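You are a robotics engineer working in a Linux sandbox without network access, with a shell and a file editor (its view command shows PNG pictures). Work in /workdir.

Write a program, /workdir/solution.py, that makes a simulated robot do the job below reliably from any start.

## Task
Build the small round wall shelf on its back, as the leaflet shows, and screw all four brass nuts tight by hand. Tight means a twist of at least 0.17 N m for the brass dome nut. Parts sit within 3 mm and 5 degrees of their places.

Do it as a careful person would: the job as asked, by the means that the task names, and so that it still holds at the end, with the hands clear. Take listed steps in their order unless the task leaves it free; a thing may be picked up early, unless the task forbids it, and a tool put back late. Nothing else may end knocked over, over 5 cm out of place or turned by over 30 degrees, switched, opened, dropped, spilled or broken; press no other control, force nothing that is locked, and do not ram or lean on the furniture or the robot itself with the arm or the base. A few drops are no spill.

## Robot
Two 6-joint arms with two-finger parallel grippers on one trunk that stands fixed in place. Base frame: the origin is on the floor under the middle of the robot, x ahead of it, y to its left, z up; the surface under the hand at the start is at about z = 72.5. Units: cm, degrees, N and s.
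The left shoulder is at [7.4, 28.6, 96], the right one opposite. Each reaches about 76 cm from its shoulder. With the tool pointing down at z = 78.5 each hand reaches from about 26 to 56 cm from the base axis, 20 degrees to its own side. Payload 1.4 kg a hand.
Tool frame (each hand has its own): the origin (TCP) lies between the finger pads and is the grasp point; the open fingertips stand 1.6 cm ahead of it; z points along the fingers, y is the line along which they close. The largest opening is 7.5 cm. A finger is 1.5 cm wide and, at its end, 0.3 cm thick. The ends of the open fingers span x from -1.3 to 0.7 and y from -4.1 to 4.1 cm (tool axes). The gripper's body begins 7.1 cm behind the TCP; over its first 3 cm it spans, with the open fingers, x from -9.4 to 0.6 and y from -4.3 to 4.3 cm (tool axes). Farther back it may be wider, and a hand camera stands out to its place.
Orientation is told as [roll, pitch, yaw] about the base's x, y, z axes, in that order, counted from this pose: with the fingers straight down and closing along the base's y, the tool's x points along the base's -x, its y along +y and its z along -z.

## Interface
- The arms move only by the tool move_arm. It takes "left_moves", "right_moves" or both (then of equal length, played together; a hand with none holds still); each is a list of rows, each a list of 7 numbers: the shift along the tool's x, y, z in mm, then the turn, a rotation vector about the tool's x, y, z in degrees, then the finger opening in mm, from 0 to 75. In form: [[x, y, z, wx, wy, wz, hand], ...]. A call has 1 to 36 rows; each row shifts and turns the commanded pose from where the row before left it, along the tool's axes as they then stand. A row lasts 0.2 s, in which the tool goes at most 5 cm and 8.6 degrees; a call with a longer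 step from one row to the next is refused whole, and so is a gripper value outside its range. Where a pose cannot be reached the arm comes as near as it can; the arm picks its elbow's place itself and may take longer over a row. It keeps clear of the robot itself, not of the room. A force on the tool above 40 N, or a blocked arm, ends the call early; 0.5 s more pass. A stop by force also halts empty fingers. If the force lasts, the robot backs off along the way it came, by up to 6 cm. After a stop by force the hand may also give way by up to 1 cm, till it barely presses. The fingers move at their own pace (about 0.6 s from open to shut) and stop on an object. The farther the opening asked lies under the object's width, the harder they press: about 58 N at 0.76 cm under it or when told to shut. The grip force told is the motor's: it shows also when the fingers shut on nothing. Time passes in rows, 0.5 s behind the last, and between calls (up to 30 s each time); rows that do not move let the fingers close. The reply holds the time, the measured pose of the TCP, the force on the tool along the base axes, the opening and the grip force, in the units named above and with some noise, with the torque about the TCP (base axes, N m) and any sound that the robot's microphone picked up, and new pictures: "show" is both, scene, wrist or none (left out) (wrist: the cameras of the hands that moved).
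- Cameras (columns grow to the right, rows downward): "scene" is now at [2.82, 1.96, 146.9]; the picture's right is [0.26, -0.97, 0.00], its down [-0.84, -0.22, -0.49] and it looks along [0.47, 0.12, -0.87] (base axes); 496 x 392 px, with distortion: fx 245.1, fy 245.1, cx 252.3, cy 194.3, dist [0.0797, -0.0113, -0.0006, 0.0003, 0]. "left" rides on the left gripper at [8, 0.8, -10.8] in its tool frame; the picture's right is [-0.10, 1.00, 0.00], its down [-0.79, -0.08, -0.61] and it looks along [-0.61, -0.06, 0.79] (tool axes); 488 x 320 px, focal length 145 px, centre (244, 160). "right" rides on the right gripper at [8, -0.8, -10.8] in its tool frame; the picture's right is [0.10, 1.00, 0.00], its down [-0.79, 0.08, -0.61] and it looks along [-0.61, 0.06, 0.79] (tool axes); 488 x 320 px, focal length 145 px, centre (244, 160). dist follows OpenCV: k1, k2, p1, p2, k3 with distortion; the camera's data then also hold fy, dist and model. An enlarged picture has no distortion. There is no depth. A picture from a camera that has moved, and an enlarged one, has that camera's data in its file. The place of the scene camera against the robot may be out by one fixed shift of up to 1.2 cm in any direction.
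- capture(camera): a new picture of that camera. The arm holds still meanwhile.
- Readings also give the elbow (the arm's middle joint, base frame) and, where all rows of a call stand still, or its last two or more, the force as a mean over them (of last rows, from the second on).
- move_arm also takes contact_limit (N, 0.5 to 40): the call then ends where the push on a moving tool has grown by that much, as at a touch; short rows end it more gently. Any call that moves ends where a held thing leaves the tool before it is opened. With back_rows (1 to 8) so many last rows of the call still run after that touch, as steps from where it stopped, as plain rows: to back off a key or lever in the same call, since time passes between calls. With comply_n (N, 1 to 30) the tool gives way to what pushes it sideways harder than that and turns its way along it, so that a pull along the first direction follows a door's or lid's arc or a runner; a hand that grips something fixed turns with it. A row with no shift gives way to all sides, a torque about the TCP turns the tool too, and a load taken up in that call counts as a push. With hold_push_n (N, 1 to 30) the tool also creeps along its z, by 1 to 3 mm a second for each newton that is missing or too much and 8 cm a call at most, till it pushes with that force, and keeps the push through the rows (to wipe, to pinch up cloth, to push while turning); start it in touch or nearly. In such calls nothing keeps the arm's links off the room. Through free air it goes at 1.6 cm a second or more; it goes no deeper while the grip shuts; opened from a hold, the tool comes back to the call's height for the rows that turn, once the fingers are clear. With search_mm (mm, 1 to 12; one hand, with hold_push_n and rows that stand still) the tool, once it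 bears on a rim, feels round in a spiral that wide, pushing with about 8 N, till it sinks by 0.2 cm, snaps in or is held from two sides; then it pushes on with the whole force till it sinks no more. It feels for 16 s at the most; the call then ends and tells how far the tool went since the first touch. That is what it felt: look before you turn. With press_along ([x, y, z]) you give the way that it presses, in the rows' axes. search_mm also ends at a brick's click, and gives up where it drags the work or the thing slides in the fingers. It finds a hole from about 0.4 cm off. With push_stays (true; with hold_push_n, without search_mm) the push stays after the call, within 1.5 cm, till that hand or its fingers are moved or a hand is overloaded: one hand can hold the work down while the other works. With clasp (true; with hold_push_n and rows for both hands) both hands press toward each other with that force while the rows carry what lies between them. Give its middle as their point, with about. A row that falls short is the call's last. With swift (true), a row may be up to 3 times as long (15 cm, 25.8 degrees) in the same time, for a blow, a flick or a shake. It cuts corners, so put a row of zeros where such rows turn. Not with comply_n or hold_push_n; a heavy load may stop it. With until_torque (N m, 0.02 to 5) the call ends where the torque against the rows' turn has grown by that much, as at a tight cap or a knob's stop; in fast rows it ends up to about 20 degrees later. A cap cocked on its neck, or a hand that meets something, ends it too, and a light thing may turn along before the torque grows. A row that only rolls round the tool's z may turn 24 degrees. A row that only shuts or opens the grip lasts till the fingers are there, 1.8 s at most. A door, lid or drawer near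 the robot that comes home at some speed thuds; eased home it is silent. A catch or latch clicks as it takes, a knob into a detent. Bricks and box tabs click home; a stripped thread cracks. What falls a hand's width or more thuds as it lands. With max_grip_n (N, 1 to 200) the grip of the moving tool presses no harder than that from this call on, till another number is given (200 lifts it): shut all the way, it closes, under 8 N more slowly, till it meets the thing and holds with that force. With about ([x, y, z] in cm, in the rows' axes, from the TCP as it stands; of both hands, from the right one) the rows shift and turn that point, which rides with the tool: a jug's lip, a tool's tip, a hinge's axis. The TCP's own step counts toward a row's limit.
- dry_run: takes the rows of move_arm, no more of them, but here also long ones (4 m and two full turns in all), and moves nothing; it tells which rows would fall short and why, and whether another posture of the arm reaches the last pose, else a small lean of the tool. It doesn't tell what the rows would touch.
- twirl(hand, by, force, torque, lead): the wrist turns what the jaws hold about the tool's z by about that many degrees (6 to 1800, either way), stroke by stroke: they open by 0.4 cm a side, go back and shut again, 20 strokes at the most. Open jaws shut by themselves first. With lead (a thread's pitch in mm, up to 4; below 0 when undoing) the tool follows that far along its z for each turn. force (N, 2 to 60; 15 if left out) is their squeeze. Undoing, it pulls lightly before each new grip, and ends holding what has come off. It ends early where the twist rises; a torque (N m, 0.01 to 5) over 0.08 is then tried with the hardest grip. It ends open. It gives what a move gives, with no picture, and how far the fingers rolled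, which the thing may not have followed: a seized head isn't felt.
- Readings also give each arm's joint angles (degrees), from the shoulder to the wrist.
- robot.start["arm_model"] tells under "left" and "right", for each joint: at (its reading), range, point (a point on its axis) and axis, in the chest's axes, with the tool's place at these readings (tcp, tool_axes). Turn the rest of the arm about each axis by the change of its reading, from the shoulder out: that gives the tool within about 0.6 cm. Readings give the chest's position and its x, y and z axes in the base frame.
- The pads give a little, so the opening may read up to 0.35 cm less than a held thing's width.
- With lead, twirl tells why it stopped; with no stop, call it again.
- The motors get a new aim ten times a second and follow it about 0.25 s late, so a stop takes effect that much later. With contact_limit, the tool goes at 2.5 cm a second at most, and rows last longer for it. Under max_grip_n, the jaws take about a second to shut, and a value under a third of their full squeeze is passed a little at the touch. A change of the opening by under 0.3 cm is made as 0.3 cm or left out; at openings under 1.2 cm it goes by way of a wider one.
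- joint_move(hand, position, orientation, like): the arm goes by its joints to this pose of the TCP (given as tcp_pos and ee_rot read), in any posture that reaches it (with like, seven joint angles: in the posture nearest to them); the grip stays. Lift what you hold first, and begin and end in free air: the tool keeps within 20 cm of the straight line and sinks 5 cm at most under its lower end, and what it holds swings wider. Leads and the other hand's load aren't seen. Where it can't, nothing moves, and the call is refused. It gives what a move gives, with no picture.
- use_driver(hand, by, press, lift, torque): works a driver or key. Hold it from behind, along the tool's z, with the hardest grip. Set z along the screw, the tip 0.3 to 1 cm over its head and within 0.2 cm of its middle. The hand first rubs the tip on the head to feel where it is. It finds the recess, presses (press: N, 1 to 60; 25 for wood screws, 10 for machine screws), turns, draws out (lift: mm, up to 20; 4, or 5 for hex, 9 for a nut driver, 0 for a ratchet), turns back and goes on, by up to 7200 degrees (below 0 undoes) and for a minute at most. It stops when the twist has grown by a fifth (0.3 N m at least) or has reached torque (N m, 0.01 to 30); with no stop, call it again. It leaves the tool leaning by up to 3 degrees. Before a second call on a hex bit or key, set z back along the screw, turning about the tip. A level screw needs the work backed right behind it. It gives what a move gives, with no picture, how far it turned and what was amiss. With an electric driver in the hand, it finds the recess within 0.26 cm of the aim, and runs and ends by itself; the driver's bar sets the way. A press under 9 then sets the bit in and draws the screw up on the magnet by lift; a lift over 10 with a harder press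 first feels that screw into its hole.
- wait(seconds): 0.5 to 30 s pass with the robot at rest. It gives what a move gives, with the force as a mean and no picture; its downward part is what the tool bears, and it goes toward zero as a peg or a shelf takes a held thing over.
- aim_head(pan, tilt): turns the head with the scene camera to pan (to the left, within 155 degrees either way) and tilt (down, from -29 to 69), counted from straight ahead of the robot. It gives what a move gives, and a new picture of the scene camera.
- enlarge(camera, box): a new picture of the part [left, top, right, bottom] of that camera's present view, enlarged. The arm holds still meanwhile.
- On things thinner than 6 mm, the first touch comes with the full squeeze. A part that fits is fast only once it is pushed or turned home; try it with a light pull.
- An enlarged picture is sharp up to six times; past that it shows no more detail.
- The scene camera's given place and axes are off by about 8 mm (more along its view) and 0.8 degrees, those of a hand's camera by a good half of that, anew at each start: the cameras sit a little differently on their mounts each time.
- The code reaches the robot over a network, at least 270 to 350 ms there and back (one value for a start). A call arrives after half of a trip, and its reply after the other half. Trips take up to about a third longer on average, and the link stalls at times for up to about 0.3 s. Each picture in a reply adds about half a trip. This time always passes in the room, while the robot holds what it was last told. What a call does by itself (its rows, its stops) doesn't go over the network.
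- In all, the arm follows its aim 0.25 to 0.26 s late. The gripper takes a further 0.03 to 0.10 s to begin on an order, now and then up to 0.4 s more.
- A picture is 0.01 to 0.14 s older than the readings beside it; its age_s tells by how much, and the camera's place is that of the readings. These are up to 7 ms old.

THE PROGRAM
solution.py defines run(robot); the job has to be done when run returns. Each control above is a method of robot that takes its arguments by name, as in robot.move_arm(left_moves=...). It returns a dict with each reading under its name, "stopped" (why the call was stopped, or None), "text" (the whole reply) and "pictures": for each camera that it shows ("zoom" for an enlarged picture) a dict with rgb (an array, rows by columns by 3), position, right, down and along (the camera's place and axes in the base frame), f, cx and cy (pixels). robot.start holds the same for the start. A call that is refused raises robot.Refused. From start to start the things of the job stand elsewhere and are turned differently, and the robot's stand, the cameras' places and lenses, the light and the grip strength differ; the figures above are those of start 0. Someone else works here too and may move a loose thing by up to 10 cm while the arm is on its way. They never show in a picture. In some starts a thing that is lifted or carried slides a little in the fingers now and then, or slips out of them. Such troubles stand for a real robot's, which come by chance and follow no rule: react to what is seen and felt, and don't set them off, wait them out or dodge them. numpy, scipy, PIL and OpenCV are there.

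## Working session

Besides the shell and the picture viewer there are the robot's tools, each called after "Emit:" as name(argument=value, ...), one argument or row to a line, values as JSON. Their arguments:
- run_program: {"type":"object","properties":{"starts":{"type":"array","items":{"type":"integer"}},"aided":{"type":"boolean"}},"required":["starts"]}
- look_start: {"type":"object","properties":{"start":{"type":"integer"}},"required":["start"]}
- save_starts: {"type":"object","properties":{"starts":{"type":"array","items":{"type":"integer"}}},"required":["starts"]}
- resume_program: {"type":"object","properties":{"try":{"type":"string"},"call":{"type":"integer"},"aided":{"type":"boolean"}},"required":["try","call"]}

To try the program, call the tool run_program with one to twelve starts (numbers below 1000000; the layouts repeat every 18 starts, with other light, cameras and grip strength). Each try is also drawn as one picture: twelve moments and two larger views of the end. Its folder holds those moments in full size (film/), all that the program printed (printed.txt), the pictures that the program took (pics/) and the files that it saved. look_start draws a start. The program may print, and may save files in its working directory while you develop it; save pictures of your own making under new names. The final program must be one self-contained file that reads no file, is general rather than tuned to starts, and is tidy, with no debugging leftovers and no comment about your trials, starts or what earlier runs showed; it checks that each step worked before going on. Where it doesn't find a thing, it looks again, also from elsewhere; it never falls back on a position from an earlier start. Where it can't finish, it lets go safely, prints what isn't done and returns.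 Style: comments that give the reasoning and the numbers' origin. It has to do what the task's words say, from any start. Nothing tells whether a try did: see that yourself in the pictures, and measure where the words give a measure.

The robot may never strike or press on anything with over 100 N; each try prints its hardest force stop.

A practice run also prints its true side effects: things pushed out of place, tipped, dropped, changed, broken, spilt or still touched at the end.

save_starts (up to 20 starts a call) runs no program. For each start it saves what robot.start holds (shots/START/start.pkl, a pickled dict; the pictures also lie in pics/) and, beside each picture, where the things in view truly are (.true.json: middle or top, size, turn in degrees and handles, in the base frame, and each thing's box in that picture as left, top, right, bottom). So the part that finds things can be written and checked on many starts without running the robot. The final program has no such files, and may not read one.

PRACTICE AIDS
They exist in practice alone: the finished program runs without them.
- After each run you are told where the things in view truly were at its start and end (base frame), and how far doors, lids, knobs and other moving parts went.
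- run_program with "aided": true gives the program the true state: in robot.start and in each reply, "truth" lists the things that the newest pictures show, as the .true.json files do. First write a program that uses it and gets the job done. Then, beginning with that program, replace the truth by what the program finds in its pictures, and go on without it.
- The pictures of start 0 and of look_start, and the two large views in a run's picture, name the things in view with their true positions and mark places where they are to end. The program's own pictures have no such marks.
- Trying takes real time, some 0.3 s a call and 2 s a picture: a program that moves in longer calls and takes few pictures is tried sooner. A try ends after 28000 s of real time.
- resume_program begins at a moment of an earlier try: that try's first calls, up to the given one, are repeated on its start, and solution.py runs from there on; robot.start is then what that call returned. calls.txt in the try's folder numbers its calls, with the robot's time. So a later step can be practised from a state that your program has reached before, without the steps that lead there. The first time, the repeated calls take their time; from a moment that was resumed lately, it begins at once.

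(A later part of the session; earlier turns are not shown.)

```bash
cd /workdir; sed -n 20,92p src/20_vision.py
```

```text
    def rides_on(self, frame):
        return self is frame or (self.parent is not None and self.parent.rides_on(frame))

    def attach(self, parent, cov):
        """From now on it rides on another frame (or none), from where it is."""
        T = self.T
        self.local, self.cov, self.parent = T if parent is None else inverse(parent.T) @ T, cov, parent


class SmallPart(Frame):
    """A spacer or a nut; `merit` tells how surely it was seen."""

    def __init__(self, kind, T, cov=None, merit=1.0):
        super().__init__(T, cov, shape=SMALL[kind][0])
        self.kind, self.merit, (self.radius, self.height) = kind, merit, SMALL[kind][1:]

    @property
    def centre(self):
        return apply(self.T, self.height / 2 * Z)

    def tilt(self, axis=None):
        """How many degrees its axis is from upright; a spacer is the same either way up."""
        up = (self.T[:3, 2] if axis is None else axis)[2]
        return np.arccos(np.clip(abs(up) if self.kind == "spacer" else up, -1, 1)) / DEG


def camera_pose(data):
    axes = np.array([data["right"], data["down"], data["along"]], float).T
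    return pose(data["position"], Rotation.from_matrix(axes).as_matrix())


class Picture:
    """An undistorted picture; `blockers` are the robot's parts that hide things in it."""

    def __init__(self, data, camera, blockers=()):
        self.image = data["rgb"].astype(np.float32)
        self.size = np.array(self.image.shape[1::-1])
        self.f, self.centre = data["f"], np.array([data["cx"], data["cy"]]) - 0.5
        self.camera, self.blockers, self.only = camera, list(blockers), None

    @property
    def T(self):
        return self.camera.T

    def project(self, points):
        p = apply(inverse(self.T), points)
        return self.f * p[..., :2] / np.maximum(p[..., 2:], 1e-3) + self.centre

    def slope(self, points):
        """How each point's pixel moves when the point does: 2 x 3 a point."""
        R = self.T[:3, :3]
        p = apply(inverse(self.T), points)
        return self.f / p[:, 2, None, None] * (R.T[:2] - (p[:, :2] / p[:, 2:])[:, :, None] * R[:, 2])

    def on_level(self, pixel, z):
        """The point at height z that shows at this pixel."""
        ray = self.T[:3, :3] @ np.r_[(np.asarray(pixel) - self.centre) / self.f, 1.0]
        return self.T[:3, 3] + ray * (z - self.T[2, 3]) / ray[2]

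    def covers(self, points):
        pixels = self.project(points)
        return ((pixels > 0) & (pixels < self.size - 1)).all(-1)

    def hides(self, points, things):
        """Which points lie behind the robot or behind one of these things."""
        solids = self.blockers + [solid for thing in things for solid in thing.solids()]
        return hidden(self.T[:3, 3], points, solids, [thing.T for thing in things if thing.shape.ring])

    def sample(self, pixels, image=None):
        pixels = np.asarray(pixels, np.float32)
        return cv2.remap(self.image if image is None else image, pixels[..., 0], pixels[..., 1],
                         cv2.INTER_LINEAR, borderMode=cv2.BORDER_REPLICATE)
```

```bash
cd /workdir; cat src/30_arm.py
```

```text
# ---------------------------------------------------------------- the arms
# Each joint is a spring between its command and its reading, with dry friction. All
# figures are per joint, shoulder to wrist, from watching the joints follow commands.

STIFFNESS = np.array([80, 80, 80, 5.2, 5.2, 5.2]) * DEG     # N m a degree
DEAD_BAND = np.array([0.4, 1.5, 0.95, 0.75, 0.65, 0.68])    # degrees that a moving joint trails
PULSE_FLOOR = np.array([0.9, 2.9, 1.85, 1.25, 1.1, 1.2])    # a one-row pulse under this moves nothing
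PULSE_GAIN = np.array([0.4, 0.9, 0.9, 0.4, 0.4, 0.4])       # degrees moved for each degree beyond it
ELBOW_STRAIGHT = 13.8
# The robot's guard against meeting itself keeps a hand's camera 7 cm from the arm's middle line,
# and takes the gripper for a quarter wider than it is. Commands lead the joints, so more room is left.
GUARD_RADIUS, GUARD_WIDTH, GUARD_ROOM = 7.6, np.array([1, 1.26, 1]), 0.7
WRIST, WRIST_REACH = np.array([-4.4, 0, -20]), 59   # the wrist in the tool's frame, and a bound on its reach
SHOULDER, ELBOW = np.eye(6)[1:3]    # a degree of the joint that lowers the whole arm, and of the one that folds it
PAD_GIVE = 0.4                      # the opening reads up to 0.35 cm less than the width held
ROW_SHIFT, ROW_TURN = 4.8, 8.3      # just under the limits for a row
# A seven-pointed star for the wrist: 3 degrees push about 1 N sideways, too little to shift the work.
WIGGLE = [3 * np.array([0, 0, 0, np.cos(a), np.sin(a), np.sin(3 * a) / 2]) for a in np.arange(7) * 6 * np.pi / 7]


def joint_turns(axes, degrees):
    return Rotation.from_rotvec(axes * (degrees * DEG)[:, None]).as_matrix()


class Arm:
    """One arm: its kinematics, what the pictures taught about its errors, and its moves."""

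    JOINTS = [0, 1, 3, 4, 5, 6]     # the readings list a seventh joint, which is locked

    def __init__(self, robot, side):
        self.robot, self.side = robot, side
        start = robot.start
        model, chest = start["arm_model"][side], np.array(start["chest position"])
        self.at, self.limits = np.array(model["at"])[self.JOINTS], np.array(model["range"])[self.JOINTS]
        self.pivots = np.array(model["point"])[self.JOINTS] + chest
        self.axes = unit(np.array(model["axis"])[self.JOINTS])
        self.home = pose(model["tcp"] + chest, Rotation.from_matrix(np.transpose(model["tool_axes"])).as_matrix())
        self.opening, self.held, self.held_width, self.taken_from = 7.5, None, 0.0, None
        self.load = None                                # (weight in N, its middle in the tool's frame)
        self.bias = np.zeros(6)                         # the middle of each dead band, as found
        self.band, self.floor = DEAD_BAND.copy(), PULSE_FLOOR.copy()
        self.q = self.command = self.at
        self.adrift = True                              # whether `command` may differ from the robot's
        self.stopped = ""                               # why the last call was stopped
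        count = self.error_terms(self.at).shape[1]
        self.error, self.error_cov = np.zeros(count), np.eye(count)
        self.tool = Frame(self.home)
        self.read(start)
        self.view = start["pictures"][side]
        mount = inverse(self.read_pose(start)) @ camera_pose(self.view)
        self.camera = Frame(mount, spread(0.45, 0.6), self.tool)
        self.guarded = gripper_points(5.0, mount) * GUARD_WIDTH

    # ---- kinematics

    def chain(self, q):
        """The tool's pose at these joint readings, with a point on each joint's axis and the axis."""
        R, shift, points, axes = np.eye(3), np.zeros(3), [], []
        for point, axis, step in zip(self.pivots, self.axes, joint_turns(self.axes, q - self.at)):
            points.append(R @ point + shift)
            axes.append(R @ axis)
            R, shift = R @ step, shift + R @ (point - step @ point)
        return pose(shift, R) @ self.home, np.array(points), np.array(axes)

    def jacobian(self, q, at=None):
        """The twist at a point (the TCP if none is given) for a degree of each joint."""
        T, points, axes = self.chain(q)
        return np.r_[np.cross(axes, (T[:3, 3] if at is None else at) - points).T, axes.T] * DEG

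    def load_torque(self, q):
        if self.load is None:
            return np.zeros(6)
        weight, middle = self.load
        return self.jacobian(q, apply(self.chain(q)[0], middle))[2] / DEG / 100 * weight

    def error_terms(self, q):
        """The ways in which the true tool may differ from the read one, each scaled to its usual size."""
        T, points, axes = self.chain(q)
        J, R = self.jacobian(q), T[:3, :3]
        # Masses (kg) of elbow, wrist and hand, and how many joints carry each.
        masses = ((points[2], 1.0, 2), (points[3], 1.0, 3), (apply(T, [-4, 0, -10]), 0.8, 6))
        torque = self.load_torque(q) + sum(
            0.1 * mass * np.cross(axes, at - points)[:, 2] * (np.arange(6) < joints) for at, mass, joints in masses)
        base = np.block([[np.eye(3), np.cross(np.eye(3), T[:3, 3] - points[0]).T * DEG], [0 * R, np.eye(3) * DEG]])
        return np.hstack([
            J * 0.12,                                               # what holds only near this posture
            J * 1.5,                                                # zero errors
            J * torque * [0, 0.15, 0.3, 0.8, 0.8, 0.5],             # sag
            J * np.sin(q * DEG) * 0.8, J * np.cos(q * DEG) * 0.8,   # errors that vary round the turn
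            np.block([[R * 0.25, 0 * R], [0 * R, R * 0.6 * DEG]]),  # the gripper's seat
            base * [0.9, 0.9, 0.5, 0.6, 0.6, 0.8]])                 # the arm's stand, as the head sees it

    def predict(self, q):
        """Where the tool truly is at these readings, as far as is known."""
        return twisted(self.chain(q)[0], self.error_terms(q) @ self.error)

    def may_reach(self, T):
        return np.linalg.norm(apply(T, WRIST) - self.pivots[1]) < WRIST_REACH

    def guard_room(self, q):
        """How far the guard is from stopping the hand at the plate, or its camera at the upper arm or its post."""
        T, points, _ = self.chain(q)
        to_camera = apply(T, self.camera.local[:3, 3]) - points[1]
        to_arm = min(np.linalg.norm(to_camera - link * np.clip(to_camera @ link / (link @ link), 0, 1))
                     for link in (points[2] - points[1], -7 * Z))
        return min(to_arm - GUARD_RADIUS, clearance(apply(T, self.guarded), [PLATE]))

    def unfolded(self, q, room):
        """A posture with the elbow opened as far as it takes to leave the guard so much room."""
        while q[2] > 90 and self.guard_room(q) < room:
            q = q - ELBOW
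        return q

    def solve(self, T, seed=None):
        """The readings that put the tool at T, or None if it cannot get there with some room to spare."""
        if not self.may_reach(T):
            return None
        if seed is None:
            to_goal = apply(T, WRIST) - self.pivots[0]
            seed = np.array([np.arctan2(to_goal[1], to_goal[0]) / DEG * self.axes[0, 2], 30, 75, 55, 90, 0])
        low, high = self.limits[:, 0] + 3, self.limits[:, 1] - 3
        low[2] = ELBOW_STRAIGHT + 12
        q, scale = np.clip(seed, low, high), np.array([1, 1, 1, 20, 20, 20])
        for count in range(21):
            if count % 4 == 0:
                offset = self.error_terms(q) @ self.error
            miss = twist_between(twisted(self.chain(q)[0], offset), T) * scale
            if np.linalg.norm(miss) < 0.01 and count % 4 == 0:
                return q if self.guard_room(q) > GUARD_ROOM else None
            J = self.jacobian(q) * scale[:, None]
            step = np.linalg.solve(J.T @ J + 2e-5 * np.eye(6), J.T @ miss)
            q = np.clip(q + step / max(1, abs(step).max() / 20), low, high)
        return None

    # ---- readings

    def read_pose(self, reply):
        R = Rotation.from_euler("xyz", reply[self.side + "_ee_rot"], degrees=True).as_matrix()
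        return pose(reply[self.side + "_tcp_pos"], R @ FINGERS_DOWN)

    def read(self, reply):
        # The angles come in tenths of a degree; the pose, in tenths of a millimetre, sharpens them.
        q = np.array(reply[self.side + "_joint angles"])[self.JOINTS]
        scale = 1 / np.array([0.012, 0.012, 0.012, 0.04 * DEG, 0.04 * DEG, 0.04 * DEG])
        miss = twist_between(self.chain(q)[0], self.read_pose(reply))
        q = q + np.linalg.lstsq(np.r_[self.jacobian(q) * scale[:, None], np.eye(6) / 0.04],
                                np.r_[miss * scale, np.zeros(6)], rcond=None)[0]
        # What was learnt about this one posture fades as the joints move on.
        moved = np.linalg.norm(q - self.q)
        keep = np.ones(len(self.error))
        keep[:6] = np.exp(-moved / 30 - 0.04 * min(moved / 0.1, 1))
        self.error = self.error * keep
        self.error_cov = self.error_cov * np.outer(keep, keep) + np.diag(1 - keep ** 2)
        self.q, self.width = q, reply[self.side + "_width"]
        self.moment = np.array(reply[self.side + "_moment"])
        self.update_tool()

    def update_tool(self):
        terms = self.error_terms(self.q)
        self.tool.local = self.predict(self.q)
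        self.tool.cov = terms @ self.error_cov @ terms.T

    def doubt(self, factor):
        self.error_cov = self.error_cov * factor

    def learn(self):
        """Takes a fit of the tool's frame into the error model (a Kalman update)."""
        terms = self.error_terms(self.q)
        expected = terms @ self.error_cov @ terms.T
        gain = self.error_cov @ terms.T @ np.linalg.inv(expected)
        self.error = self.error + gain @ (twist_between(self.chain(self.q)[0], self.tool.local) - terms @ self.error)
        self.error_cov = sound(self.error_cov - gain @ (expected - self.tool.cov) @ gain.T)

    def bearing(self, point):
        """The direction from the shoulder to a point, in degrees, and how far it is on the level."""
        x, y, _ = point - self.pivots[0]
        return np.arctan2(y, x) / DEG, np.hypot(x, y)

    def strain(self, poses):
        """A cost for working at these poses, from how near the joints come to their ends."""
        q, cost = None, 0
        for T in poses:
            q = self.solve(T, q)
            if q is None:
                return np.inf
            room = np.minimum(q - self.limits[:, 0], self.limits[:, 1] - q)
            cost = max(cost, max(0, 55 - q[2], q[2] - 140) + 2 * (14 - room).clip(0).sum())
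        return cost

    def solids(self):
        """The arm's links and gripper, a little oversize."""
        _, points, _ = self.chain(self.q)
        joints = [*points[1:4], apply(self.tool.T, [-4.4, 0, -12])]
        solids = [placed(solid, self.tool.T) for solid in gripper_solids(self.width)]
        for a, b in zip(joints, joints[1:]):
            along = unit(b - a)
            across = unit(np.cross(along, [0.1, 1, 0.1]))
            box = box_solid([-5, -5, -5], [5, 5, np.linalg.norm(b - a) + 3])
            solids.append(placed(box, pose(a, np.transpose([np.cross(across, along), across, along]))))
        return solids

    def points(self, width=None):
        """Points over the hand and what it holds, in the tool's frame."""
        points = gripper_points(self.width if width is None else width, self.camera.local)
        if self.held is not None:
            points = np.r_[points, apply(self.held.local, self.held.shape.edges[::9, 0])]
        return points

    # ---- moves

    def resting(self, q):
        """The command under which the joints rest at q in the middle of their dead bands."""
        return q + self.bias + self.load_torque(q) / STIFFNESS

    def play(self, commands, **options):
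        """Sends joint commands as rows, one each or more for a long step; returns whether all of them ran."""
        rows, T, stride = [], self.chain(self.command)[0], 3 if options.get("swift") else 1
        for command in commands:
            command = np.clip(command, self.limits[:, 0] + 0.3, self.limits[:, 1] - 0.3)
            step = twist_between(T, self.chain(command)[0])
            length = max(np.linalg.norm(step[:3]) / ROW_SHIFT, np.linalg.norm(step[3:]) / DEG / ROW_TURN)
            count = 1 + int(1.02 * length / stride)
            for between in np.linspace(self.command, command, count + 1)[1:]:
                following = self.chain(between)[0]
                local = inverse(T) @ following
                rows.append(np.r_[local[:3, 3] * 10, turn_vector(local[:3, :3]) / DEG, self.opening * 10].tolist())
                T = following
            self.command = command
        for first in range(0, len(rows), 36):
            reply = self.robot.move_arm(**{self.side + "_moves": rows[first:first + 36]}, **options)
            self.read(reply)
            self.stopped = reply["stopped"] or ""
            done = not self.stopped and "out of reach" not in reply["text"]
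            if not done:
                note('STOPPED', reply["stopped"], [l for l in reply["text"].splitlines() if 'reach' in l], self.q)  #D
                # The robot now commands about the pose that it reads.
                self.command, self.adrift = self.q, True
            if self.held is not None and self.width < self.held_width / 2:
                self.held.attach(None, spread(0.1, 1))
                self.load = self.held = None
                raise Dropped("a part slipped out of the fingers")
            if not done:
                return False
        return True

    def jump(self, q):
        """Goes to a posture through free air. The goal is absolute, so the command is known afterwards."""
        T = self.chain(q)[0]
        angles = Rotation.from_matrix(T[:3, :3] @ FINGERS_DOWN).as_euler("xyz", degrees=True)
        reply = self.robot.joint_move(hand=self.side, position=T[:3, 3].tolist(), orientation=angles.tolist(),
                                      like=np.insert(q, 2, 0).tolist())
        self.command, self.bias, self.adrift = q, np.zeros(6), False
        self.read(reply)

    def follow(self, path, free=True, push=0.0, wiggle=False, **options):
        """Runs through postures, one a row, leading each joint by its friction, and comes to rest.

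        In `free` air, whatever a joint falls short by is taken into its bias.
        On the way the big joints `push` down with so many newtons. A `wiggle` goes on a while at the end.
        """
        path = np.array([self.q, *path])
        ahead = path[np.minimum(np.arange(1, len(path)) + 1, len(path) - 1)] - path[:-1]
        way = np.where(abs(ahead) > 0.01, np.sign(ahead), 0) * (np.ptp(path, axis=0) > 0.15)
        lead = -push * self.jacobian(self.q)[2] / DEG / 100 / STIFFNESS * [1, 1, 1, 0, 0, 0]
        commands = [self.resting(q) + self.band * w + lead for q, w in zip(path[1:], way)]
        if wiggle:
            commands = [command + WIGGLE[row // 2 % 7]
                        for row, command in enumerate(commands + commands[-1:] * 14)] + commands[-1:]
        done = self.play(commands + commands[-1:] * 3 + [self.resting(path[-1])], **options)
        dlog(self, path, way[-1], commands[-1], free)  #D
        if done and free:
            short = np.clip(path[-1] - self.q, -1.5, 1.5)
            self.bias += 0.55 * short
            self.band = np.clip(self.band + 0.12 * short * way[-1], 0.6 * DEAD_BAND, 1.8 * DEAD_BAND)
        return done

    def ramp(self, start, end, speed=3.0):
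        """Postures from one to another, about `speed` cm or twice as many degrees a row, easing in at the end."""
        step = twist_between(self.chain(start)[0], self.chain(end)[0])
        length = max(np.linalg.norm(step[:3]), np.linalg.norm(step[3:]) / DEG / 2, abs(end - start).max() / 2)
        count = int(length / speed) + 2
        shares = np.r_[np.arange(1, count - 1), count - 1.3, count - 1] / (count - 1)
        return [start + share * (end - start) for share in shares]

    def line(self, T, speed=1.5, start=None):
        """Postures along a straight line of the tool to T, as far as it is in reach."""
        start = q = self.q if start is None else start
        begin, path = self.predict(q), []
        step = twist_between(begin, T)
        count = 1 + int(max(np.linalg.norm(step[:3]), np.linalg.norm(step[3:]) / DEG / 2) / speed)
        for k in range(1, count + 1):
            q = self.solve(twisted(begin, step * k / count), q)
            if q is None:
                break
            path.append(q)
        return path or [start]

    def rise(self, q, height, speed=2.0):
        """Postures that take the hand straight up till all of it is above a height; out of reach, on an arc."""
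        points = self.points()
        T = self.predict(q)
        lack = height - apply(T, points)[:, 2].min()
        path = [q] + (self.line(shifted(T, lack * Z), speed, q) if lack > 0.3 else [])
        while apply(self.predict(path[-1]), points)[:, 2].min() < height - 0.4 and len(path) < 25:
            path.append(self.unfolded(path[-1] - 2 * SHOULDER, GUARD_ROOM))
        return path

    def pulse(self, step):
        """Moves joints by fractions of a degree: a command held would stick, then slip too far."""
        before, way = self.q, np.sign(step) * (abs(step) > 0.035)
        kick = way * (self.floor + abs(step) / PULSE_GAIN)
        self.play([self.resting(before), self.resting(before) + kick, self.resting(before + step * abs(way))])
        moved = (self.q - before) * way
        lack = np.where(moved > 0.05, (abs(step) - moved) / PULSE_GAIN, 0.25 + abs(step)).clip(-1, 1)
        self.bias += 0.45 * lack * way
        self.floor = np.clip(self.floor + 0.2 * lack * abs(way), 0.6 * PULSE_FLOOR, 1.8 * PULSE_FLOOR)

    def miss(self, T, at, gap=None):
        """The twist that a point of the tool lacks to be at T, and how the joints change it.

        With a `gap`, the tool is to stand that far above T, on the arc along which the
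        shoulder alone will lower it.
        """
        here = apply(self.tool.T, at)
        miss, J = np.r_[apply(T, at) - here, twist_between(self.tool.T, T)[3:]], self.jacobian(self.q, here)
        if gap is not None:
            along_arc = np.eye(6) - np.outer(J[:, 1] / J[2, 1] * [1, 1, 0, 1, 1, 1], np.eye(6)[2])
            miss, J = along_arc @ miss + gap * np.eye(6)[2], along_arc @ J
        return miss, J

    def settle(self, T, tolerance, at=np.zeros(3), gap=None, tries=7):
        """Steers by the readings till the tool is at T within a tolerance (three shifts, three turns).

        The wrist moves finely and the big joints in jumps, so as few of those as will do are used.
        """
        scale = 1 / (np.array(tolerance) * [1, 1, 1, DEG, DEG, DEG])
        for attempt in range(tries + 1):
            miss, J = self.miss(T, at, gap)
            miss, J = miss * scale, J * scale[:, None]
            note('   settle', miss / scale / [1, 1, 1, DEG, DEG, DEG])  #D
            if abs(miss).max() < 1 or attempt == tries:
                return abs(miss).max()
            for joints in ([3, 4, 5], [2, 3, 4, 5], [0, 2, 3, 4, 5], range(6)):
                step, part = np.zeros(6), J[:, joints]
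                step[joints] = np.linalg.solve(part.T @ part + 0.02 * np.eye(len(joints)), part.T @ miss)
                if abs(miss - J @ step).max() < 0.75:
                    break
            before = self.q  #D
            if abs(step).max() > 1.3:
                self.follow(self.ramp(self.q, self.q + step / max(1, abs(step).max() / 12)))
            else:
                self.pulse(step)
            note('      step', step, 'got', self.q - before)  #D

    def grip(self, part, width, weight, middle):
        """Shuts the fingers on a part that is so wide; returns whether they found it."""
        self.set_opening(0, 5)
        note('width', self.width)  #D
        if abs(self.width - width) > PAD_GIVE:
            return False
        self.taken_from = part.T
        part.attach(self.tool, spread([0.15, 0.15, 0.15], [1, 1, 1]))
        self.held, self.held_width, self.load = part, self.width, (weight, apply(part.local, middle))
        return True

    def let_go(self, opening):
        """Takes the strain off the joints, so that the hand does not spring away, and opens."""
        if self.held is not None:
            self.held.attach(None, spread(0.1, 1))
        self.load = self.held = None
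        if abs(self.command - self.resting(self.q)).max() > 0.8:
            self.play([self.resting(self.q)] * 2)
        self.set_opening(opening)

    def lift(self, height, speed=1.5):
        self.follow(self.rise(self.q, apply(self.tool.T, self.points())[:, 2].min() + height, speed))

    def set_opening(self, opening, rows=2):
        self.opening = opening
        self.play([self.command] * rows)
```

```bash
cd /workdir; cat src/40_cell.py
```

```text
# ---------------------------------------------------------------- knowing where things are

BOARD_Z = TABLE_Z + BOARD_THICK
HEAD_PANS, HEAD_TILT = (6, 14, -2), 56              # each takes in all of the table that the arms can reach
WORK_CENTRE, WORK_HALF = (44, 10), (27, 55)         # that part of the table
PARKED = np.array([-57.7, 19, 82, 77, 90, -17])     # either arm, out to its side and out of the head's view
SEEN = 0.55                                         # share of a thing's edges that shows it is there


def outline_points(*bodies):
    return np.concatenate([apply(body.T, body.shape.edges[::5, 0]) for body in bodies])


def block_points(T, half_x, half_y, height):
    return apply(T, [[x, y, z] for x in (-half_x, half_x) for y in (-half_y, half_y) for z in (0, height)])


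class Cell:
    """The robot, its cameras and the things on the table."""

    def __init__(self, robot):
        self.robot = robot
        self.left, self.right = self.arms = Arm(robot, "left"), Arm(robot, "right")
        self.things = []    # what is known exactly enough to fit pictures to
        self.loose = []     # the small parts that still lie about
        self.failures = []  # places where a small part was not to be had

    def add(self, shape, T, cov=None, parent=None):
        self.things.append(Frame(T, cov, parent, shape))
        return self.things[-1]

    def photo(self, arm=None, points=None, margin=2.0):
        """A picture by an arm's camera, or the head's, enlarged to these points."""
        view, camera = (self.head_view, self.head) if arm is None else (arm.view, arm.camera)
        box = [0, 0, *view["rgb"].shape[1::-1]] if points is None else view_box(view, camera.T, points, margin)
        data = self.robot.enlarge(camera="scene" if arm is None else arm.side, box=box)["pictures"]["zoom"]
        blockers = [PLATE] + [solid for other in self.arms if other is not arm for solid in other.solids()]
        if arm is not None:
            blockers += [placed(solid, arm.tool.T) for solid in gripper_solids(arm.width)]
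        return Picture(data, camera, blockers)

    def look(self, arm, pictures, loose=(), coarse=True):
        """Fits the hand's pose, and the `loose` frames, to pictures; returns whether all of them showed.

        If they do not, the search is widened twice; a fit that still fails is undone.
        """
        bodies = self.things + [frame for frame in loose if frame not in self.things]
        telling = [body for body in bodies if body is not self.board]     # its dark edges are often lost
        free = [arm.tool, *loose]
        before = [(frame.local, frame.cov) for frame in free]
        for wider, slack in ((1, 0), (3, 0.15), (8, 0.4)):
            for frame, (local, cov) in zip(free, before):
                frame.local, frame.cov = local, cov * wider
                if frame.parent is arm.tool:
                    frame.cov = frame.cov + spread([slack, 0.1 * slack, slack], [2 * slack, 15 * slack, 2 * slack])
                elif frame.parent is None and frame is not arm.tool:
                    frame.cov = frame.cov + sliding(slack, 4 * slack)
            result = fit(pictures, bodies, free, self.things, coarse or wider > 1)
            groups = [telling] + [[body for body in bodies if body.rides_on(frame)] for frame in loose]
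            if all(support(result, group) > SEEN for group in groups):
                arm.doubt(wider)
                arm.learn()
                return True
        for frame, (local, cov) in zip(free, before):
            frame.local, frame.cov = local, cov
        return False

    # ---- the first look round

    def calibrate_camera(self, arm):
        """Finds how the hand's camera sits, from the outline of the fingers at two openings."""
        pictures, fingers = [], []
        for opening in (7.0, 2.0):
            arm.set_opening(opening, 4)
            fingers.append(Frame(np.eye(4), parent=arm.tool, shape=fingers_shape(arm.width)))
            pictures.append(self.photo(arm, outline_points(fingers[-1]), 1.0))
            pictures[-1].blockers, pictures[-1].only = [], fingers[-1]
        return support(fit(pictures, fingers, [arm.camera]), fingers) > SEEN

    def find_hoops(self, wide):
        """Both hoops, the one with the rods first, each with its picture."""
        ring = Shape([round_edge(HOOP_THICK * Z, radius, (0, 1), (0, 1)) for radius in (RING_INNER, RING_OUTER)])
        found = []
        for T in search_level(wide, ring, BOARD_Z, WORK_CENTRE, WORK_HALF, [0], 2):
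            picture = self.photo(points=block_points(T, 16, 16, 8), margin=1)
            T, = search_level(picture, hoop_shape(False), BOARD_Z, T[:2, 3], (1.5, 1.5), range(-180, 180, 4))
            hoop = Frame(T, shape=hoop_shape(False))
            rods = [Frame(np.eye(4), parent=hoop, shape=rod_shape(rod)) for rod in RODS]
            for bodies, cov in (([hoop], spread([0.8, 0.6, 1.5], [0.7, 0.7, 2])), ([hoop, *rods], spread(0.3, 0.5))):
                hoop.cov = cov
                result = fit([picture], bodies, [hoop])
            if result[hoop][0] < SEEN:
                raise Trouble("the two hoops were not found")
            found.append((support(result, rods), hoop.T, picture))
        return [item[1:] for item in sorted(found, key=lambda item: -item[0])]

    def find_plank(self, bar, picture, centre, half, yaws):
        """The best fit of one plank standing on edge, clear of the things already known."""
        known = [solid for thing in self.things for solid in thing.solids() if not thing.rides_on(self.board)]
        found = []
        for T in search_level(picture, plank_shape(bar), BOARD_Z, centre, half, yaws, 5):
            plank = Frame(T, spread([0.6, 0.6, 0.02], [0.4, 0.1, 3]), shape=plank_shape(bar))
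            if clearance(outline_points(plank), known) > 1:
                found.append((fit([picture], [plank], [plank], self.things)[plank][0], plank))
        return max(found, key=lambda item: item[0], default=(0, None))

    def survey(self, pan):
        """Finds the big parts and the board, and from them the head camera's true place."""
        self.things = []
        self.head_view = self.robot.aim_head(pan=pan, tilt=HEAD_TILT)["pictures"]["scene"]
        self.head = Frame(camera_pose(self.head_view))
        wide = self.photo()
        (back, back_picture), (front, front_picture) = self.find_hoops(wide)

        # The back hoop lies on the level board: that takes out the camera's errors of height and tilt.
        level = upright([*back[:2, 3], BOARD_Z], heading(back))
        correction = level @ inverse(back)
        self.head.local = correction @ self.head.local
        self.hoop = self.add(hoop_shape(False), level)
        for rod in RODS:
            self.add(rod_shape(rod), np.eye(4), parent=self.hoop)
        front = correction @ front
        self.front = self.add(hoop_shape(True), upright([*front[:2, 3], BOARD_Z + FRONT_HOOP_REST], heading(front)),
                              spread([0.6, 0.6, 0.3], [0.3, 0.3, 1]))
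        fit([front_picture], [self.front], [self.front])

        # The board runs through both hoops; the planks stand on it beyond the back hoop.
        along = unit((self.front.T - level)[:2, 3])
        yaw = np.arctan2(-along[0], along[1]) / DEG
        centre = level[:2, 3] - 27 * along
        picture = self.photo(points=block_points(upright([*centre, BOARD_Z], yaw), 17, 13, 8), margin=1)
        pictures = [back_picture, front_picture, picture]
        self.board = self.add(board_shape(), upright([*(level[:2, 3] + BOARD_OFFSET * along), BOARD_Z], yaw))
        self.add(blocks_shape(), np.eye(4), parent=self.board)
        self.planks = []
        for bar in (0, 1):
            share, plank = self.find_plank(bar, picture, centre, (12, 16), yaw + 90 + np.arange(-24, 25, 6))
            if share < SEEN:
                raise Trouble("a plank was not found")
            self.things.append(plank)
            self.planks.append(plank)
        # Where each big part belongs on the back hoop.
        self.seats = {plank: pose([x, 0, PLANK_SEAT]) for plank, x in zip(self.planks, BAR_X)}
        self.seats[self.front] = pose(FRONT_SEAT * Z)

        free = [self.hoop, self.front, self.board, *self.planks]
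        for frame in free:
            frame.cov = sliding(0.1, 0.3)
        self.head.cov = spread(0.3, 0.3)
        for frame in (self.front, *self.planks):
            frame.cov = spread([0.1, 0.1, 0.03], [0.2, 0.1, 0.3])
        fit(pictures, self.things, [self.head, *free], coarse=False)

    def find_again(self):
        """With both arms parked: finds each big part where it was, on its seat, nearby, or anywhere round there."""
        for thing in (self.hoop, self.front, *self.planks):
            if thing.parent is not None:
                continue
            riders = [body for body in self.things if body.rides_on(thing)]
            others = [body for body in self.things if body not in riders]
            centre, yaw, found = thing.T[:2, 3], heading(thing.T), []
            picture = self.photo(points=block_points(pose([*centre, BOARD_Z]), 30, 30, 5), margin=0)
            floors = (BOARD_Z, BOARD_Z + FRONT_HOOP_REST) if thing is self.front else (BOARD_Z,)
            likely = [thing.T] + ([] if thing is self.hoop else [self.hoop.T @ self.seats[thing]])
            searched = (T for reach, swing in ((12, 48), (20, 180)) for z in floors for T in search_level(
                picture, thing.shape, z, centre, (reach, reach), yaw + np.arange(-swing, swing, 4), 3))
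            for T in itertools.chain(likely, searched):
                thing.local = T
                thing.cov = spread([0.4, 0.4, 0.3], [1.5, 1.5, 2]) if thing is self.front else sliding(0.4, 2)
                found.append((support(fit([picture], riders, [thing], others), riders), thing.local))
                if found[-1][0] > 0.75:
                    break
            share, thing.local = max(found, key=lambda item: item[0])
            note('AGAIN %.2f' % share, thing.T[:3, 3], heading(thing.T), 'was', centre, yaw)  #D
            if share < SEEN:
                raise Trouble("a big part is not to be found")
            thing.cov = sliding(0.2, 0.5)
            fit([self.photo(points=outline_points(*riders), margin=1)], riders, [thing], others)

    def calibrate_arm(self, arm):
        """Finds the arm's errors, which may be 4 cm and 6 degrees, from wide views high above the hoop."""
        side, found = np.sign(arm.pivots[0, 1]), 0
        for x, y, swing, lean in ((-6, 17, -20, 15), (-3, 11, 15, 35), (-8, 12, 0, 5), (-4, 20, -35, 30)):
            point = apply(self.hoop.T, [x, side * y, 22 - 2 * found])
            posture = arm.solve(pose(point, hand_axes(arm.bearing(point)[0] + side * swing, lean)))
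            if posture is not None:
                self.travel(arm, posture)
                found += self.look(arm, [self.photo(arm)])
            if found == 2:
                return
        if not found:
            raise Trouble(f"the {arm.side} hand's camera does not show the hoops")

    # ---- the small parts that lie about

    def off_board(self, point):
        """How far a point lies beyond the board's edge; below zero, how far inside it."""
        return (abs(apply(inverse(self.board.T), point)[:2]) - BOARD_HALF).max()

    def floor_at(self, point):
        return TABLE_Z if self.off_board(point) > 0 else BOARD_Z

    def note_loose(self, picture, near=None):
        """Brings the list of loose parts up to date with a picture, or with its part within 9 cm of a point."""
        def counts(point):
            return near is None or np.linalg.norm((point - near)[:2]) < 9

        def in_plain_view(part):
            points = block_points(pose(part.centre - 0.4 * Z), 1.3, 1.3, 0.8)
            return counts(part.centre) and picture.covers(points).all() and not picture.hides(points, things).any()

        things, found = [thing for thing in self.things if thing is not self.board], []
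        for merit, kind, point in colour_spots(picture, self.board.T, things):
            floor = self.floor_at(point)
            point = picture.on_level(picture.project(point), floor + 0.8)
            if counts(point):
                found.append(SmallPart(kind, pose([*point[:2], floor]), merit=merit))
        self.loose = found + [old for old in self.loose if not in_plain_view(old)
                              and all(np.linalg.norm(old.centre - new.centre) > 1.5 for new in found)]
        note('loose', *['%s%.2f(%.1f,%.1f)' % (p.kind[0], p.merit, *p.centre[:2]) for p in self.loose if self.off_board(p.centre) < 3])  #D

    def identify(self, picture, guess):
        """How the part lies that shows at a guess: standing, on its side or aslant. None if it is no part."""
        def tried(R, height, cov, handicap):
            centre = picture.on_level(picture.project(guess.centre + 0.3 * Z), guess.T[2, 3] + height + 0.15)
            part = SmallPart(guess.kind, pose(centre - 0.15 * Z - guess.height / 2 * R[:, 2], R), cov)
            share, count = fit([picture], [part], [part], self.things + others)[part]
            return (share - handicap if count > 20 else 0), part

        others = [part for part in self.loose if part is not guess]
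        results = [tried(np.eye(3), guess.height / 2, spread([0.3, 0.3, 0.05], [0.5, 0.5, 1]), 0)]
        if results[0][0] < 0.78:
            for yaw in range(0, 180 if guess.kind == "spacer" else 360, 30):
                for tilt, cov in ((90, spread([0.3, 0.3, 0.05], [1, 1, 12])), (35, spread(0.35, 12))):
                    results.append(tried(turn(Z * yaw * DEG) @ turn(Y * tilt * DEG), guess.radius, cov, 0.05))
        share, part = max(results, key=lambda result: result[0])
        note('identify', guess.kind, '%.2f tilt %.0f' % (share, part.tilt()), part.centre, part.T[:3, 2])  #D
        return part if share > SEEN else None

    # ---- getting about

    def beyond_board(self):
        """Where other things stand: low ones behind the board, and the leaflet behind those."""
        return [placed(box_solid([BOARD_HALF[0] + gap, -90, -1], [90, 90, height]), self.board.T)
                for gap, height in ((4, 8), (11, 35))]

    def whole_shelf(self, height):
        """A post round the whole shelf; a post's solid lies a little inside its radius."""
        return placed(post_solid(np.zeros(3), 1.08 * RING_OUTER, height), self.hoop.T)

    def big_obstacles(self, arm):
        """What a travelling hand keeps clear of, in bulk."""
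        solids = [PLATE, box_solid([-200, -200, 0], [200, 200, BOARD_Z + 2.7]), *self.beyond_board(),
                  self.whole_shelf(ROD_TOP + 0.8)]
        return solids + [plank.solids()[0] for plank in self.planks if plank is not arm.held]

    def near_obstacles(self, but):
        """What a hand at work keeps clear of; rods are thickened so that they cannot slip between its points."""
        solids = [PLATE] + [placed(post_solid(rod_foot(rod), 0.8, ROD_TOP + 0.2), self.hoop.T) for rod in RODS]
        if self.front.parent is self.hoop:
            solids.append(self.whole_shelf(NUT_SEAT))
        return solids + [solid for thing in self.things + self.loose for solid in thing.solids()
                         if thing is not but and thing is not self.board]

    def route(self, arm, goal, guard_room):
        """Postures up, across and down to a goal, on the lowest way that leaves 2 cm of room."""
        solids, points = self.big_obstacles(arm), arm.points(max(arm.opening, arm.width))
        routes = []
        for height in (0, *(BOARD_Z + np.array([6, 12.5, 17, 20, 24]))):
            up, down = arm.rise(arm.q, height), arm.rise(goal, height)[::-1]
            across, checked = ([arm.unfolded(q, guard_room) for q in arm.ramp(up[-1], down[0], speed)]
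                               for speed in (4.0, 2.0))
            room = min(clearance(apply(arm.predict(q), points), solids) for q in checked)
            routes.append((room, up[1:] + across + down))
            if room > 2:
                break
        note('travel', arm.side, goal, 'room %.1f' % max(r[0] for r in routes))  #D
        return max(routes, key=lambda route: route[0])[1]

    def travel(self, arm, goal):
        """Goes to a posture, over the top of what is in the way, once the other arm is out of it."""
        if goal is None:
            raise Trouble(f"a place is out of the {arm.side} arm's reach")
        for other in self.arms:
            if goal is not PARKED and (other is not arm or (arm.adrift and arm.held is None)):
                self.park(other)
        # Where the robot stops short of its own body or at a joint's end, a wider way is tried from there.
        for more in (0, 2, 4):
            if arm.follow(self.route(arm, goal, GUARD_ROOM + more)):
                return
            if arm.stopped:
                break
            arm.jump(np.clip(arm.resting(arm.q), arm.limits[:, 0] + 5, arm.limits[:, 1] - 5))
        raise Trouble(f"the {arm.side} arm was stopped on its way")

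    def park(self, arm):
        if abs(arm.q - PARKED).max() > 5:
            self.travel(arm, PARKED)
        if arm.adrift:
            arm.jump(PARKED)
```

```bash
cd /workdir; cat src/45_small.py
```

```text
# ---------------------------------------------------------------- picking up spacers and nuts

PARTS_END = -35                 # where along the board the small parts are laid out
LEANS = range(-40, 46, 5)       # beyond these the gripper's body or its camera meets the board
EASY_LEAN = 15                  # puts the wrist above the fingertips, so that a push goes straight down
FINGER_PLAY = 0.55              # between each open finger and a small part
STANDS, LIES = 10, 60           # degrees of tilt up to which a part stands, and from which it lies on its side
RELAY_COST = 30                 # a grip more awkward than this is worse than moving the part first
SMALL_WEIGHT = {"spacer": 0.02, "nut": 0.3}     # N, from their sizes in plastic and brass


def tip_corner(lean):
    """The point of the fingertips' edge, a little inside its lower corner, that is aimed at a part."""
    return np.array([0.08 + lean / 120, 0, FINGERTIP])


def small_grip(part, centre, yaw, lean, depth=None):
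    """The hand's pose with the fingertips so far below a small part's centre.

    If no depth is given, they end about 1.5 mm above a standing part's underside.
    """
    R = hand_axes(yaw, lean)
    return pose(centre - (part.height / 2 - 0.27 if depth is None else depth) * Z - R @ tip_corner(lean), R)


class Grip:
    """A way to hold a small part: the hand's yaw and lean, the width between the fingers, and their depth."""

    def __init__(self, part, yaw, lean, width, depth):
        self.part, self.yaw, self.lean, self.width, self.depth = part, yaw, lean, width, depth
        self.opening = width + 2 * FINGER_PLAY

    @property
    def T(self):
        return small_grip(self.part, self.part.centre, self.yaw, self.lean, self.depth)


class Picker(Cell):
    """Finds the small parts, picks them up and, where that helps, sets them down elsewhere."""

    def room_for(self, arm, T, opening, obstacles):
        """How clear the hand is of everything at a pose near the board, and on its way down to it."""
        points = apply(T, gripper_points(opening, arm.camera.local))
        tips, rest = np.split(points, [TIP_POINTS])
        floors = [box_solid([-200, -200, 0], [200, 200, TABLE_Z]), *self.board.solids()]
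        # The fingertips are steered by sight; the rest of the hand sways, and gets more room.
        return min(clearance(tips, obstacles), 15 * clearance(tips, floors),
                   0.4 * clearance(rest, obstacles), 0.7 * clearance(rest, floors),
                   *(0.5 * clearance(points + lift * Z, [PLATE]) for lift in (0, 3, 6, 9)))

    def awkwardness(self, arm, T, opening, obstacles, least_room):
        """A cost for working at a pose near the board."""
        room = self.room_for(arm, T, opening, obstacles) if arm.may_reach(T) else 0
        if room <= least_room:
            return np.inf
        return arm.strain([T, shifted(T, 3 * Z)]) + 50 * max(0, least_room + 0.7 - room)

    def grips(self, arm, part, lean_costs):
        """The ways in which an arm can take a part with these leans, each with its cost, best first."""
        outward, axis = arm.bearing(part.centre)[0], part.T[:3, 2]
        toward, tilt = np.arctan2(axis[1], axis[0]) / DEG, part.tilt()
        across = 2 * part.radius
        if tilt < STANDS:
            ways = [(0, outward + k, across, None) for k in range(-165, 180, 15)]
        elif tilt < LIES:
            # It rests on some edge, so the fingers go only just past its middle. They will turn it square to them.
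            ways = [(60 * abs(np.sin(k * DEG)), toward + k, across + 0.7 * abs(np.sin(k * DEG)), 0.2)
                    for k in range(-180, 180, 15)]
        else:
            # By its round side, well past its middle, or else by its ends; flat ends need less depth.
            ends = [(120, NUT_HIGH, 0.45)] if part.kind == "nut" else [(120, SPACER_HIGH, 0.45), (130, SPACER_HIGH, 0)]
            ways = [(cost, toward + k, width, depth) for k in (-90, 0, 90, 180)
                    for cost, width, depth in (ends if k % 180 else [(0, across, 0.45)])]
        options = [(cost + lean_cost + abs(wrapped(yaw - outward)) / 4, Grip(part, yaw, lean, width, depth))
                   for cost, yaw, width, depth in ways for lean, lean_cost in lean_costs.items()]
        obstacles = self.near_obstacles(part)
        return best_first(options, lambda grip: self.awkwardness(arm, grip.T, grip.opening, obstacles, 0.2))

    # ---- finding one

    def view_from_above(self, arm, point, again=0):
        """Brings the hand's camera over a point; asked again, from another side."""
        part, obstacles = SmallPart("nut", pose(point)), self.near_obstacles(None)
        outward = arm.bearing(point)[0]
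        liked = outward + (0, 45, -45)[again % 3]
        ways = itertools.product(range(-120, 121, 30), range(-15, 46, 15), (5, 9, 15), (0, 5))
        options = [(abs(swing) / 3 + abs(lean - EASY_LEAN) + 6 * lift + 4 * beyond,
                    small_grip(part, part.centre + lift * Z + beyond * X, liked + swing, lean))
                   for swing, lean, lift, beyond in ways]
        _, T = cheapest(options, lambda T: self.awkwardness(arm, T, 4.0, obstacles, 0.8))
        if T is not None:
            arm.opening = 4.0
            self.travel(arm, arm.solve(T))
        return T is not None

    def failures_at(self, part):
        return sum(np.linalg.norm(point - part.centre) < 2 for point in self.failures)

    def misgivings(self, part):
        """Grows with how unlikely it is that a coloured patch is a part."""
        return 0.4 * self.failures_at(part) + max(0, self.off_board(part.centre)) / 3 + 3 * max(0, 0.75 - part.merit)

    def searches(self):
        """Looks for the small parts, each time more widely."""
        def head_view(y):
            self.note_loose(self.photo(None, block_points(self.board.T @ pose([0, y, 0]), 19, 15, 1), 0))

        head_view(PARTS_END)
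        yield
        for arm in self.arms:
            self.park(arm)
        for y in (-48, 40, 15, -10, PARTS_END):
            head_view(y)
        yield
        for x, y in ((-15, -35), (0, -38), (13, -35), (-15, -18), (0, -20), (13, -18), (-15, 0), (0, 0), (12, 0),
                     (-15, 18), (12, 18)):
            point = apply(self.board.T, [x, y, 0])
            arm = self.nearest_arm(point)
            if self.view_from_above(arm, point):
                picture = self.photo(arm, [point], 11)
                self.look(arm, [picture])
                self.note_loose(picture, point)
                yield

    def nearest_arm(self, point):
        return min(self.arms, key=lambda arm: arm.bearing(point)[1])

    def candidates(self, kind):
        for _ in self.searches():
            likely = [part for part in self.loose if part.kind == kind and self.misgivings(part) < 1]
            if likely:
                return likely
        return sorted((part for part in self.loose if part.kind == kind), key=self.misgivings)[:1]

    def inspect(self, arm, guess, again):
        """Looks at a candidate from close by; returns the part as it lies, or None."""
        if not self.view_from_above(arm, guess.T[:3, 3], again):
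            return None
        picture = self.photo(arm, [guess.centre], 7)
        self.look(arm, [picture])
        self.note_loose(picture, guess.centre)
        # Under glare its colour may not stand out, though its outline does.
        guess = next((part for part in self.loose
                      if part.kind == guess.kind and np.linalg.norm(part.centre - guess.centre) < 2), guess)
        part = self.identify(picture, guess)
        if part is not None:
            self.loose = [other for other in self.loose if other is not guess] + [part]
        return part

    # ---- taking it

    def pick(self, arm, grip):
        """Takes a part, looking again on the way down since it may have been moved; returns whether it is held."""
        def seen():
            part.cov = part.cov + sliding(0.03, 1)
            return self.look(arm, [self.photo(arm, [part.centre], 5)], [part])

        part, arm.opening = grip.part, grip.opening
        self.travel(arm, arm.solve(shifted(grip.T, 2.4 * Z)))
        if not seen():
            return False
        arm.settle(shifted(grip.T, 2.4 * Z), (0.2, 0.2, 0.5, 2, 2, 3), FINGERTIP * Z)
        arm.follow(arm.line(shifted(grip.T, 0.1 * Z), 0.8), free=False)
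        held = seen()
        if held:
            arm.settle(grip.T, (0.2, 0.2, 0.11, 2, 2, 4), FINGERTIP * Z)
            held = arm.grip(part, grip.width, SMALL_WEIGHT[part.kind], np.zeros(3))
        if not held:
            arm.let_go(grip.opening)
        else:
            self.loose.remove(part)
            part.local[1, 3] -= (inverse(arm.tool.T) @ pose(part.centre))[1, 3]      # the jaws centre it
            self.look(arm, [self.photo(arm, [part.centre], 5)], [part])
            note('in hand', apply(inverse(arm.tool.T), part.centre), 'height %.2f' % (part.T[2, 3] - BOARD_Z), 'tilt %.1f' % part.tilt())  #D
        arm.lift(2.5)
        return held

    def free_spots(self, part, taker, lean_costs):
        """Clear places on the board from which `taker` could take a part well, with the costs of that."""
        def best_grip(point):
            return next(self.grips(taker, SmallPart(part.kind, pose(point)), lean_costs), (np.inf,))[0]

        obstacles, spots = self.near_obstacles(part), []
        for x, y in itertools.product(np.arange(-14.5, 15, 2.4), np.arange(-44, -10, 2.4)):
            point = apply(self.board.T, [x, y, 0])
            room = min(clearance(point[None] + 0.5 * Z, obstacles),
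                       np.linalg.norm((point - self.hoop.T[:3, 3])[:2]) - RING_OUTER)
            if room > 2.4:      # an arm works best about 38 cm from its shoulder, and away from the plate
                spots.append((abs(taker.bearing(point)[1] - 38) - 2 * min(room, 5) + max(0, 27 - point[0]), point))
        spots.sort(key=lambda spot: spot[0])
        return list(itertools.islice(best_first(spots[:24], best_grip), 8))

    def set_down_pose(self, arm, grip, point):
        """The cost of setting a part down at a point as upright as may be, and the hand's axes placed at that point.

        A part let go within 40 degrees of upright falls on to its base, as it is wider than high.
        """
        part, obstacles, options = grip.part, self.near_obstacles(grip.part) + self.beyond_board(), []
        local = inverse(grip.T) @ part.T
        outward = arm.bearing(point)[0]
        for lean in LEANS:
            tilt = part.tilt(hand_axes(0, lean) @ local[:3, 2])
            if part.tilt() > STANDS or lean == grip.lean:
                cost = tilt + 3 * max(0, tilt - 35)
                options += [(cost + abs(swing) / 4, pose(point, hand_axes(outward + swing, lean)))
                            for swing in range(-105, 106, 15)]
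        return cheapest(options, lambda T: self.awkwardness(
            arm, self.lowered(arm, part.shape, local, T), grip.opening, obstacles, 0.7))

    @staticmethod
    def lowered(arm, shape, local, T):
        """The hand's pose, turned as T, that has a held part over T's place and just on the board."""
        part = apply(local, shape.edges[:, 0]) @ T[:3, :3].T
        fingers = gripper_points(2.0, arm.camera.local)[:TIP_POINTS] @ T[:3, :3].T
        lowest = min(part[:, 2].min(), fingers[:, 2].min() - 0.1)
        return shifted(T, -np.r_[part.mean(0)[:2], lowest])

    def relay(self, arm, part, taker, lean_costs):
        """Moves a part to where `taker` can take it with one of the given leans; returns whether it did.

        A part that does not stand, or can be taken only awkwardly, is first stood up well within this arm's reach.
        """
        def best_spot(grip):
            return cheapest(spots, lambda point: self.set_down_pose(arm, grip, point)[0])

        # For standing a part up, the side from which it is taken matters as well as the lean.
        stands = part.tilt() < STANDS
        grips = [way for lean in LEANS for way in itertools.islice(
            self.grips(arm, part, {lean: abs(lean - EASY_LEAN) / 2}), 1 if stands else 3)]
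        for purpose in [(taker, lean_costs)] * int(stands) + [(arm, {EASY_LEAN: 0})]:
            spots = self.free_spots(part, *purpose)
            cost, grip = cheapest(sorted(grips, key=lambda way: way[0])[:16], lambda grip: best_spot(grip)[0])
            if grip is not None:
                break
        else:
            return False
        _, T = self.set_down_pose(arm, grip, best_spot(grip)[1])
        note('relay', arm.side, 'yaw %.0f lean %d cost %.0f' % (grip.yaw, grip.lean, cost), 'to', T[:3, 3], T[:3, 2], 'set-down %.0f' % self.set_down_pose(arm, grip, T[:3, 3])[0], 'room %.2f' % self.room_for(arm, self.lowered(arm, part.shape, inverse(grip.T) @ part.T, T), grip.opening, self.near_obstacles(part)), arm.solve(self.lowered(arm, part.shape, inverse(grip.T) @ part.T, T)), 'pick', part.centre, 'room %.2f' % self.room_for(arm, grip.T, grip.opening, self.near_obstacles(part)), arm.solve(grip.T), 'spots', [round(c) for c, _ in spots])  #D
        if not self.pick(arm, grip):
            return False
        self.travel(arm, arm.solve(shifted(self.lowered(arm, part.shape, part.local, T), 2.4 * Z)))
        self.look(arm, [self.photo(arm, [T[:3, 3]], 9)], [part])
        arm.follow(arm.line(self.lowered(arm, part.shape, part.local, T), 0.6), free=False)
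        arm.let_go(grip.opening)
        arm.lift(3)
        self.loose.append(SmallPart(part.kind, pose(T[:3, 3])))
        return True

    def fetch(self, arm, kind, lean_costs):
        """Ends with a part upright in this arm's fingers, at one of the given leans; returns the grip."""
        def direct(part):
            return next(self.grips(arm, part, lean_costs if part.tilt() < STANDS else {}), (np.inf, None))

        def effort(option):
            part, cost = option
            distance = self.nearest_arm(part.centre).bearing(part.centre)[1]
            return 60 * self.misgivings(part) + min(cost, limit + distance / 10)

        limit = RELAY_COST
        for _ in range(14):
            options = [(part, direct(part)[0]) for part in self.candidates(kind)]
            if not options:
                break
            guess, cost = min(options, key=effort)
            failed = self.failures_at(guess)
            hand = arm if cost < limit and failed % 3 < 2 else self.nearest_arm(guess.centre)
            self.failures.append(guess.centre)      # till it is shown otherwise
            part = self.inspect(hand, guess, failed)
            if part is None:
                continue
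            cost, grip = direct(part) if hand is arm else (np.inf, None)
            if grip is not None:
                note('direct', arm.side, 'yaw %.0f lean %d cost %.0f' % (grip.yaw, grip.lean, cost), part.centre, 'room %.2f' % self.room_for(arm, grip.T, grip.opening, self.near_obstacles(part)), arm.solve(grip.T))  #D
                if self.pick(arm, grip):
                    self.failures.pop()
                    return grip
            else:
                stood = part.tilt() < STANDS
                if self.relay(hand, part, arm, lean_costs):
                    self.failures.pop()
                    limit += 2 * RELAY_COST * stood     # it now lies as well as it can
        raise Trouble(f"no {kind} could be picked up")
```

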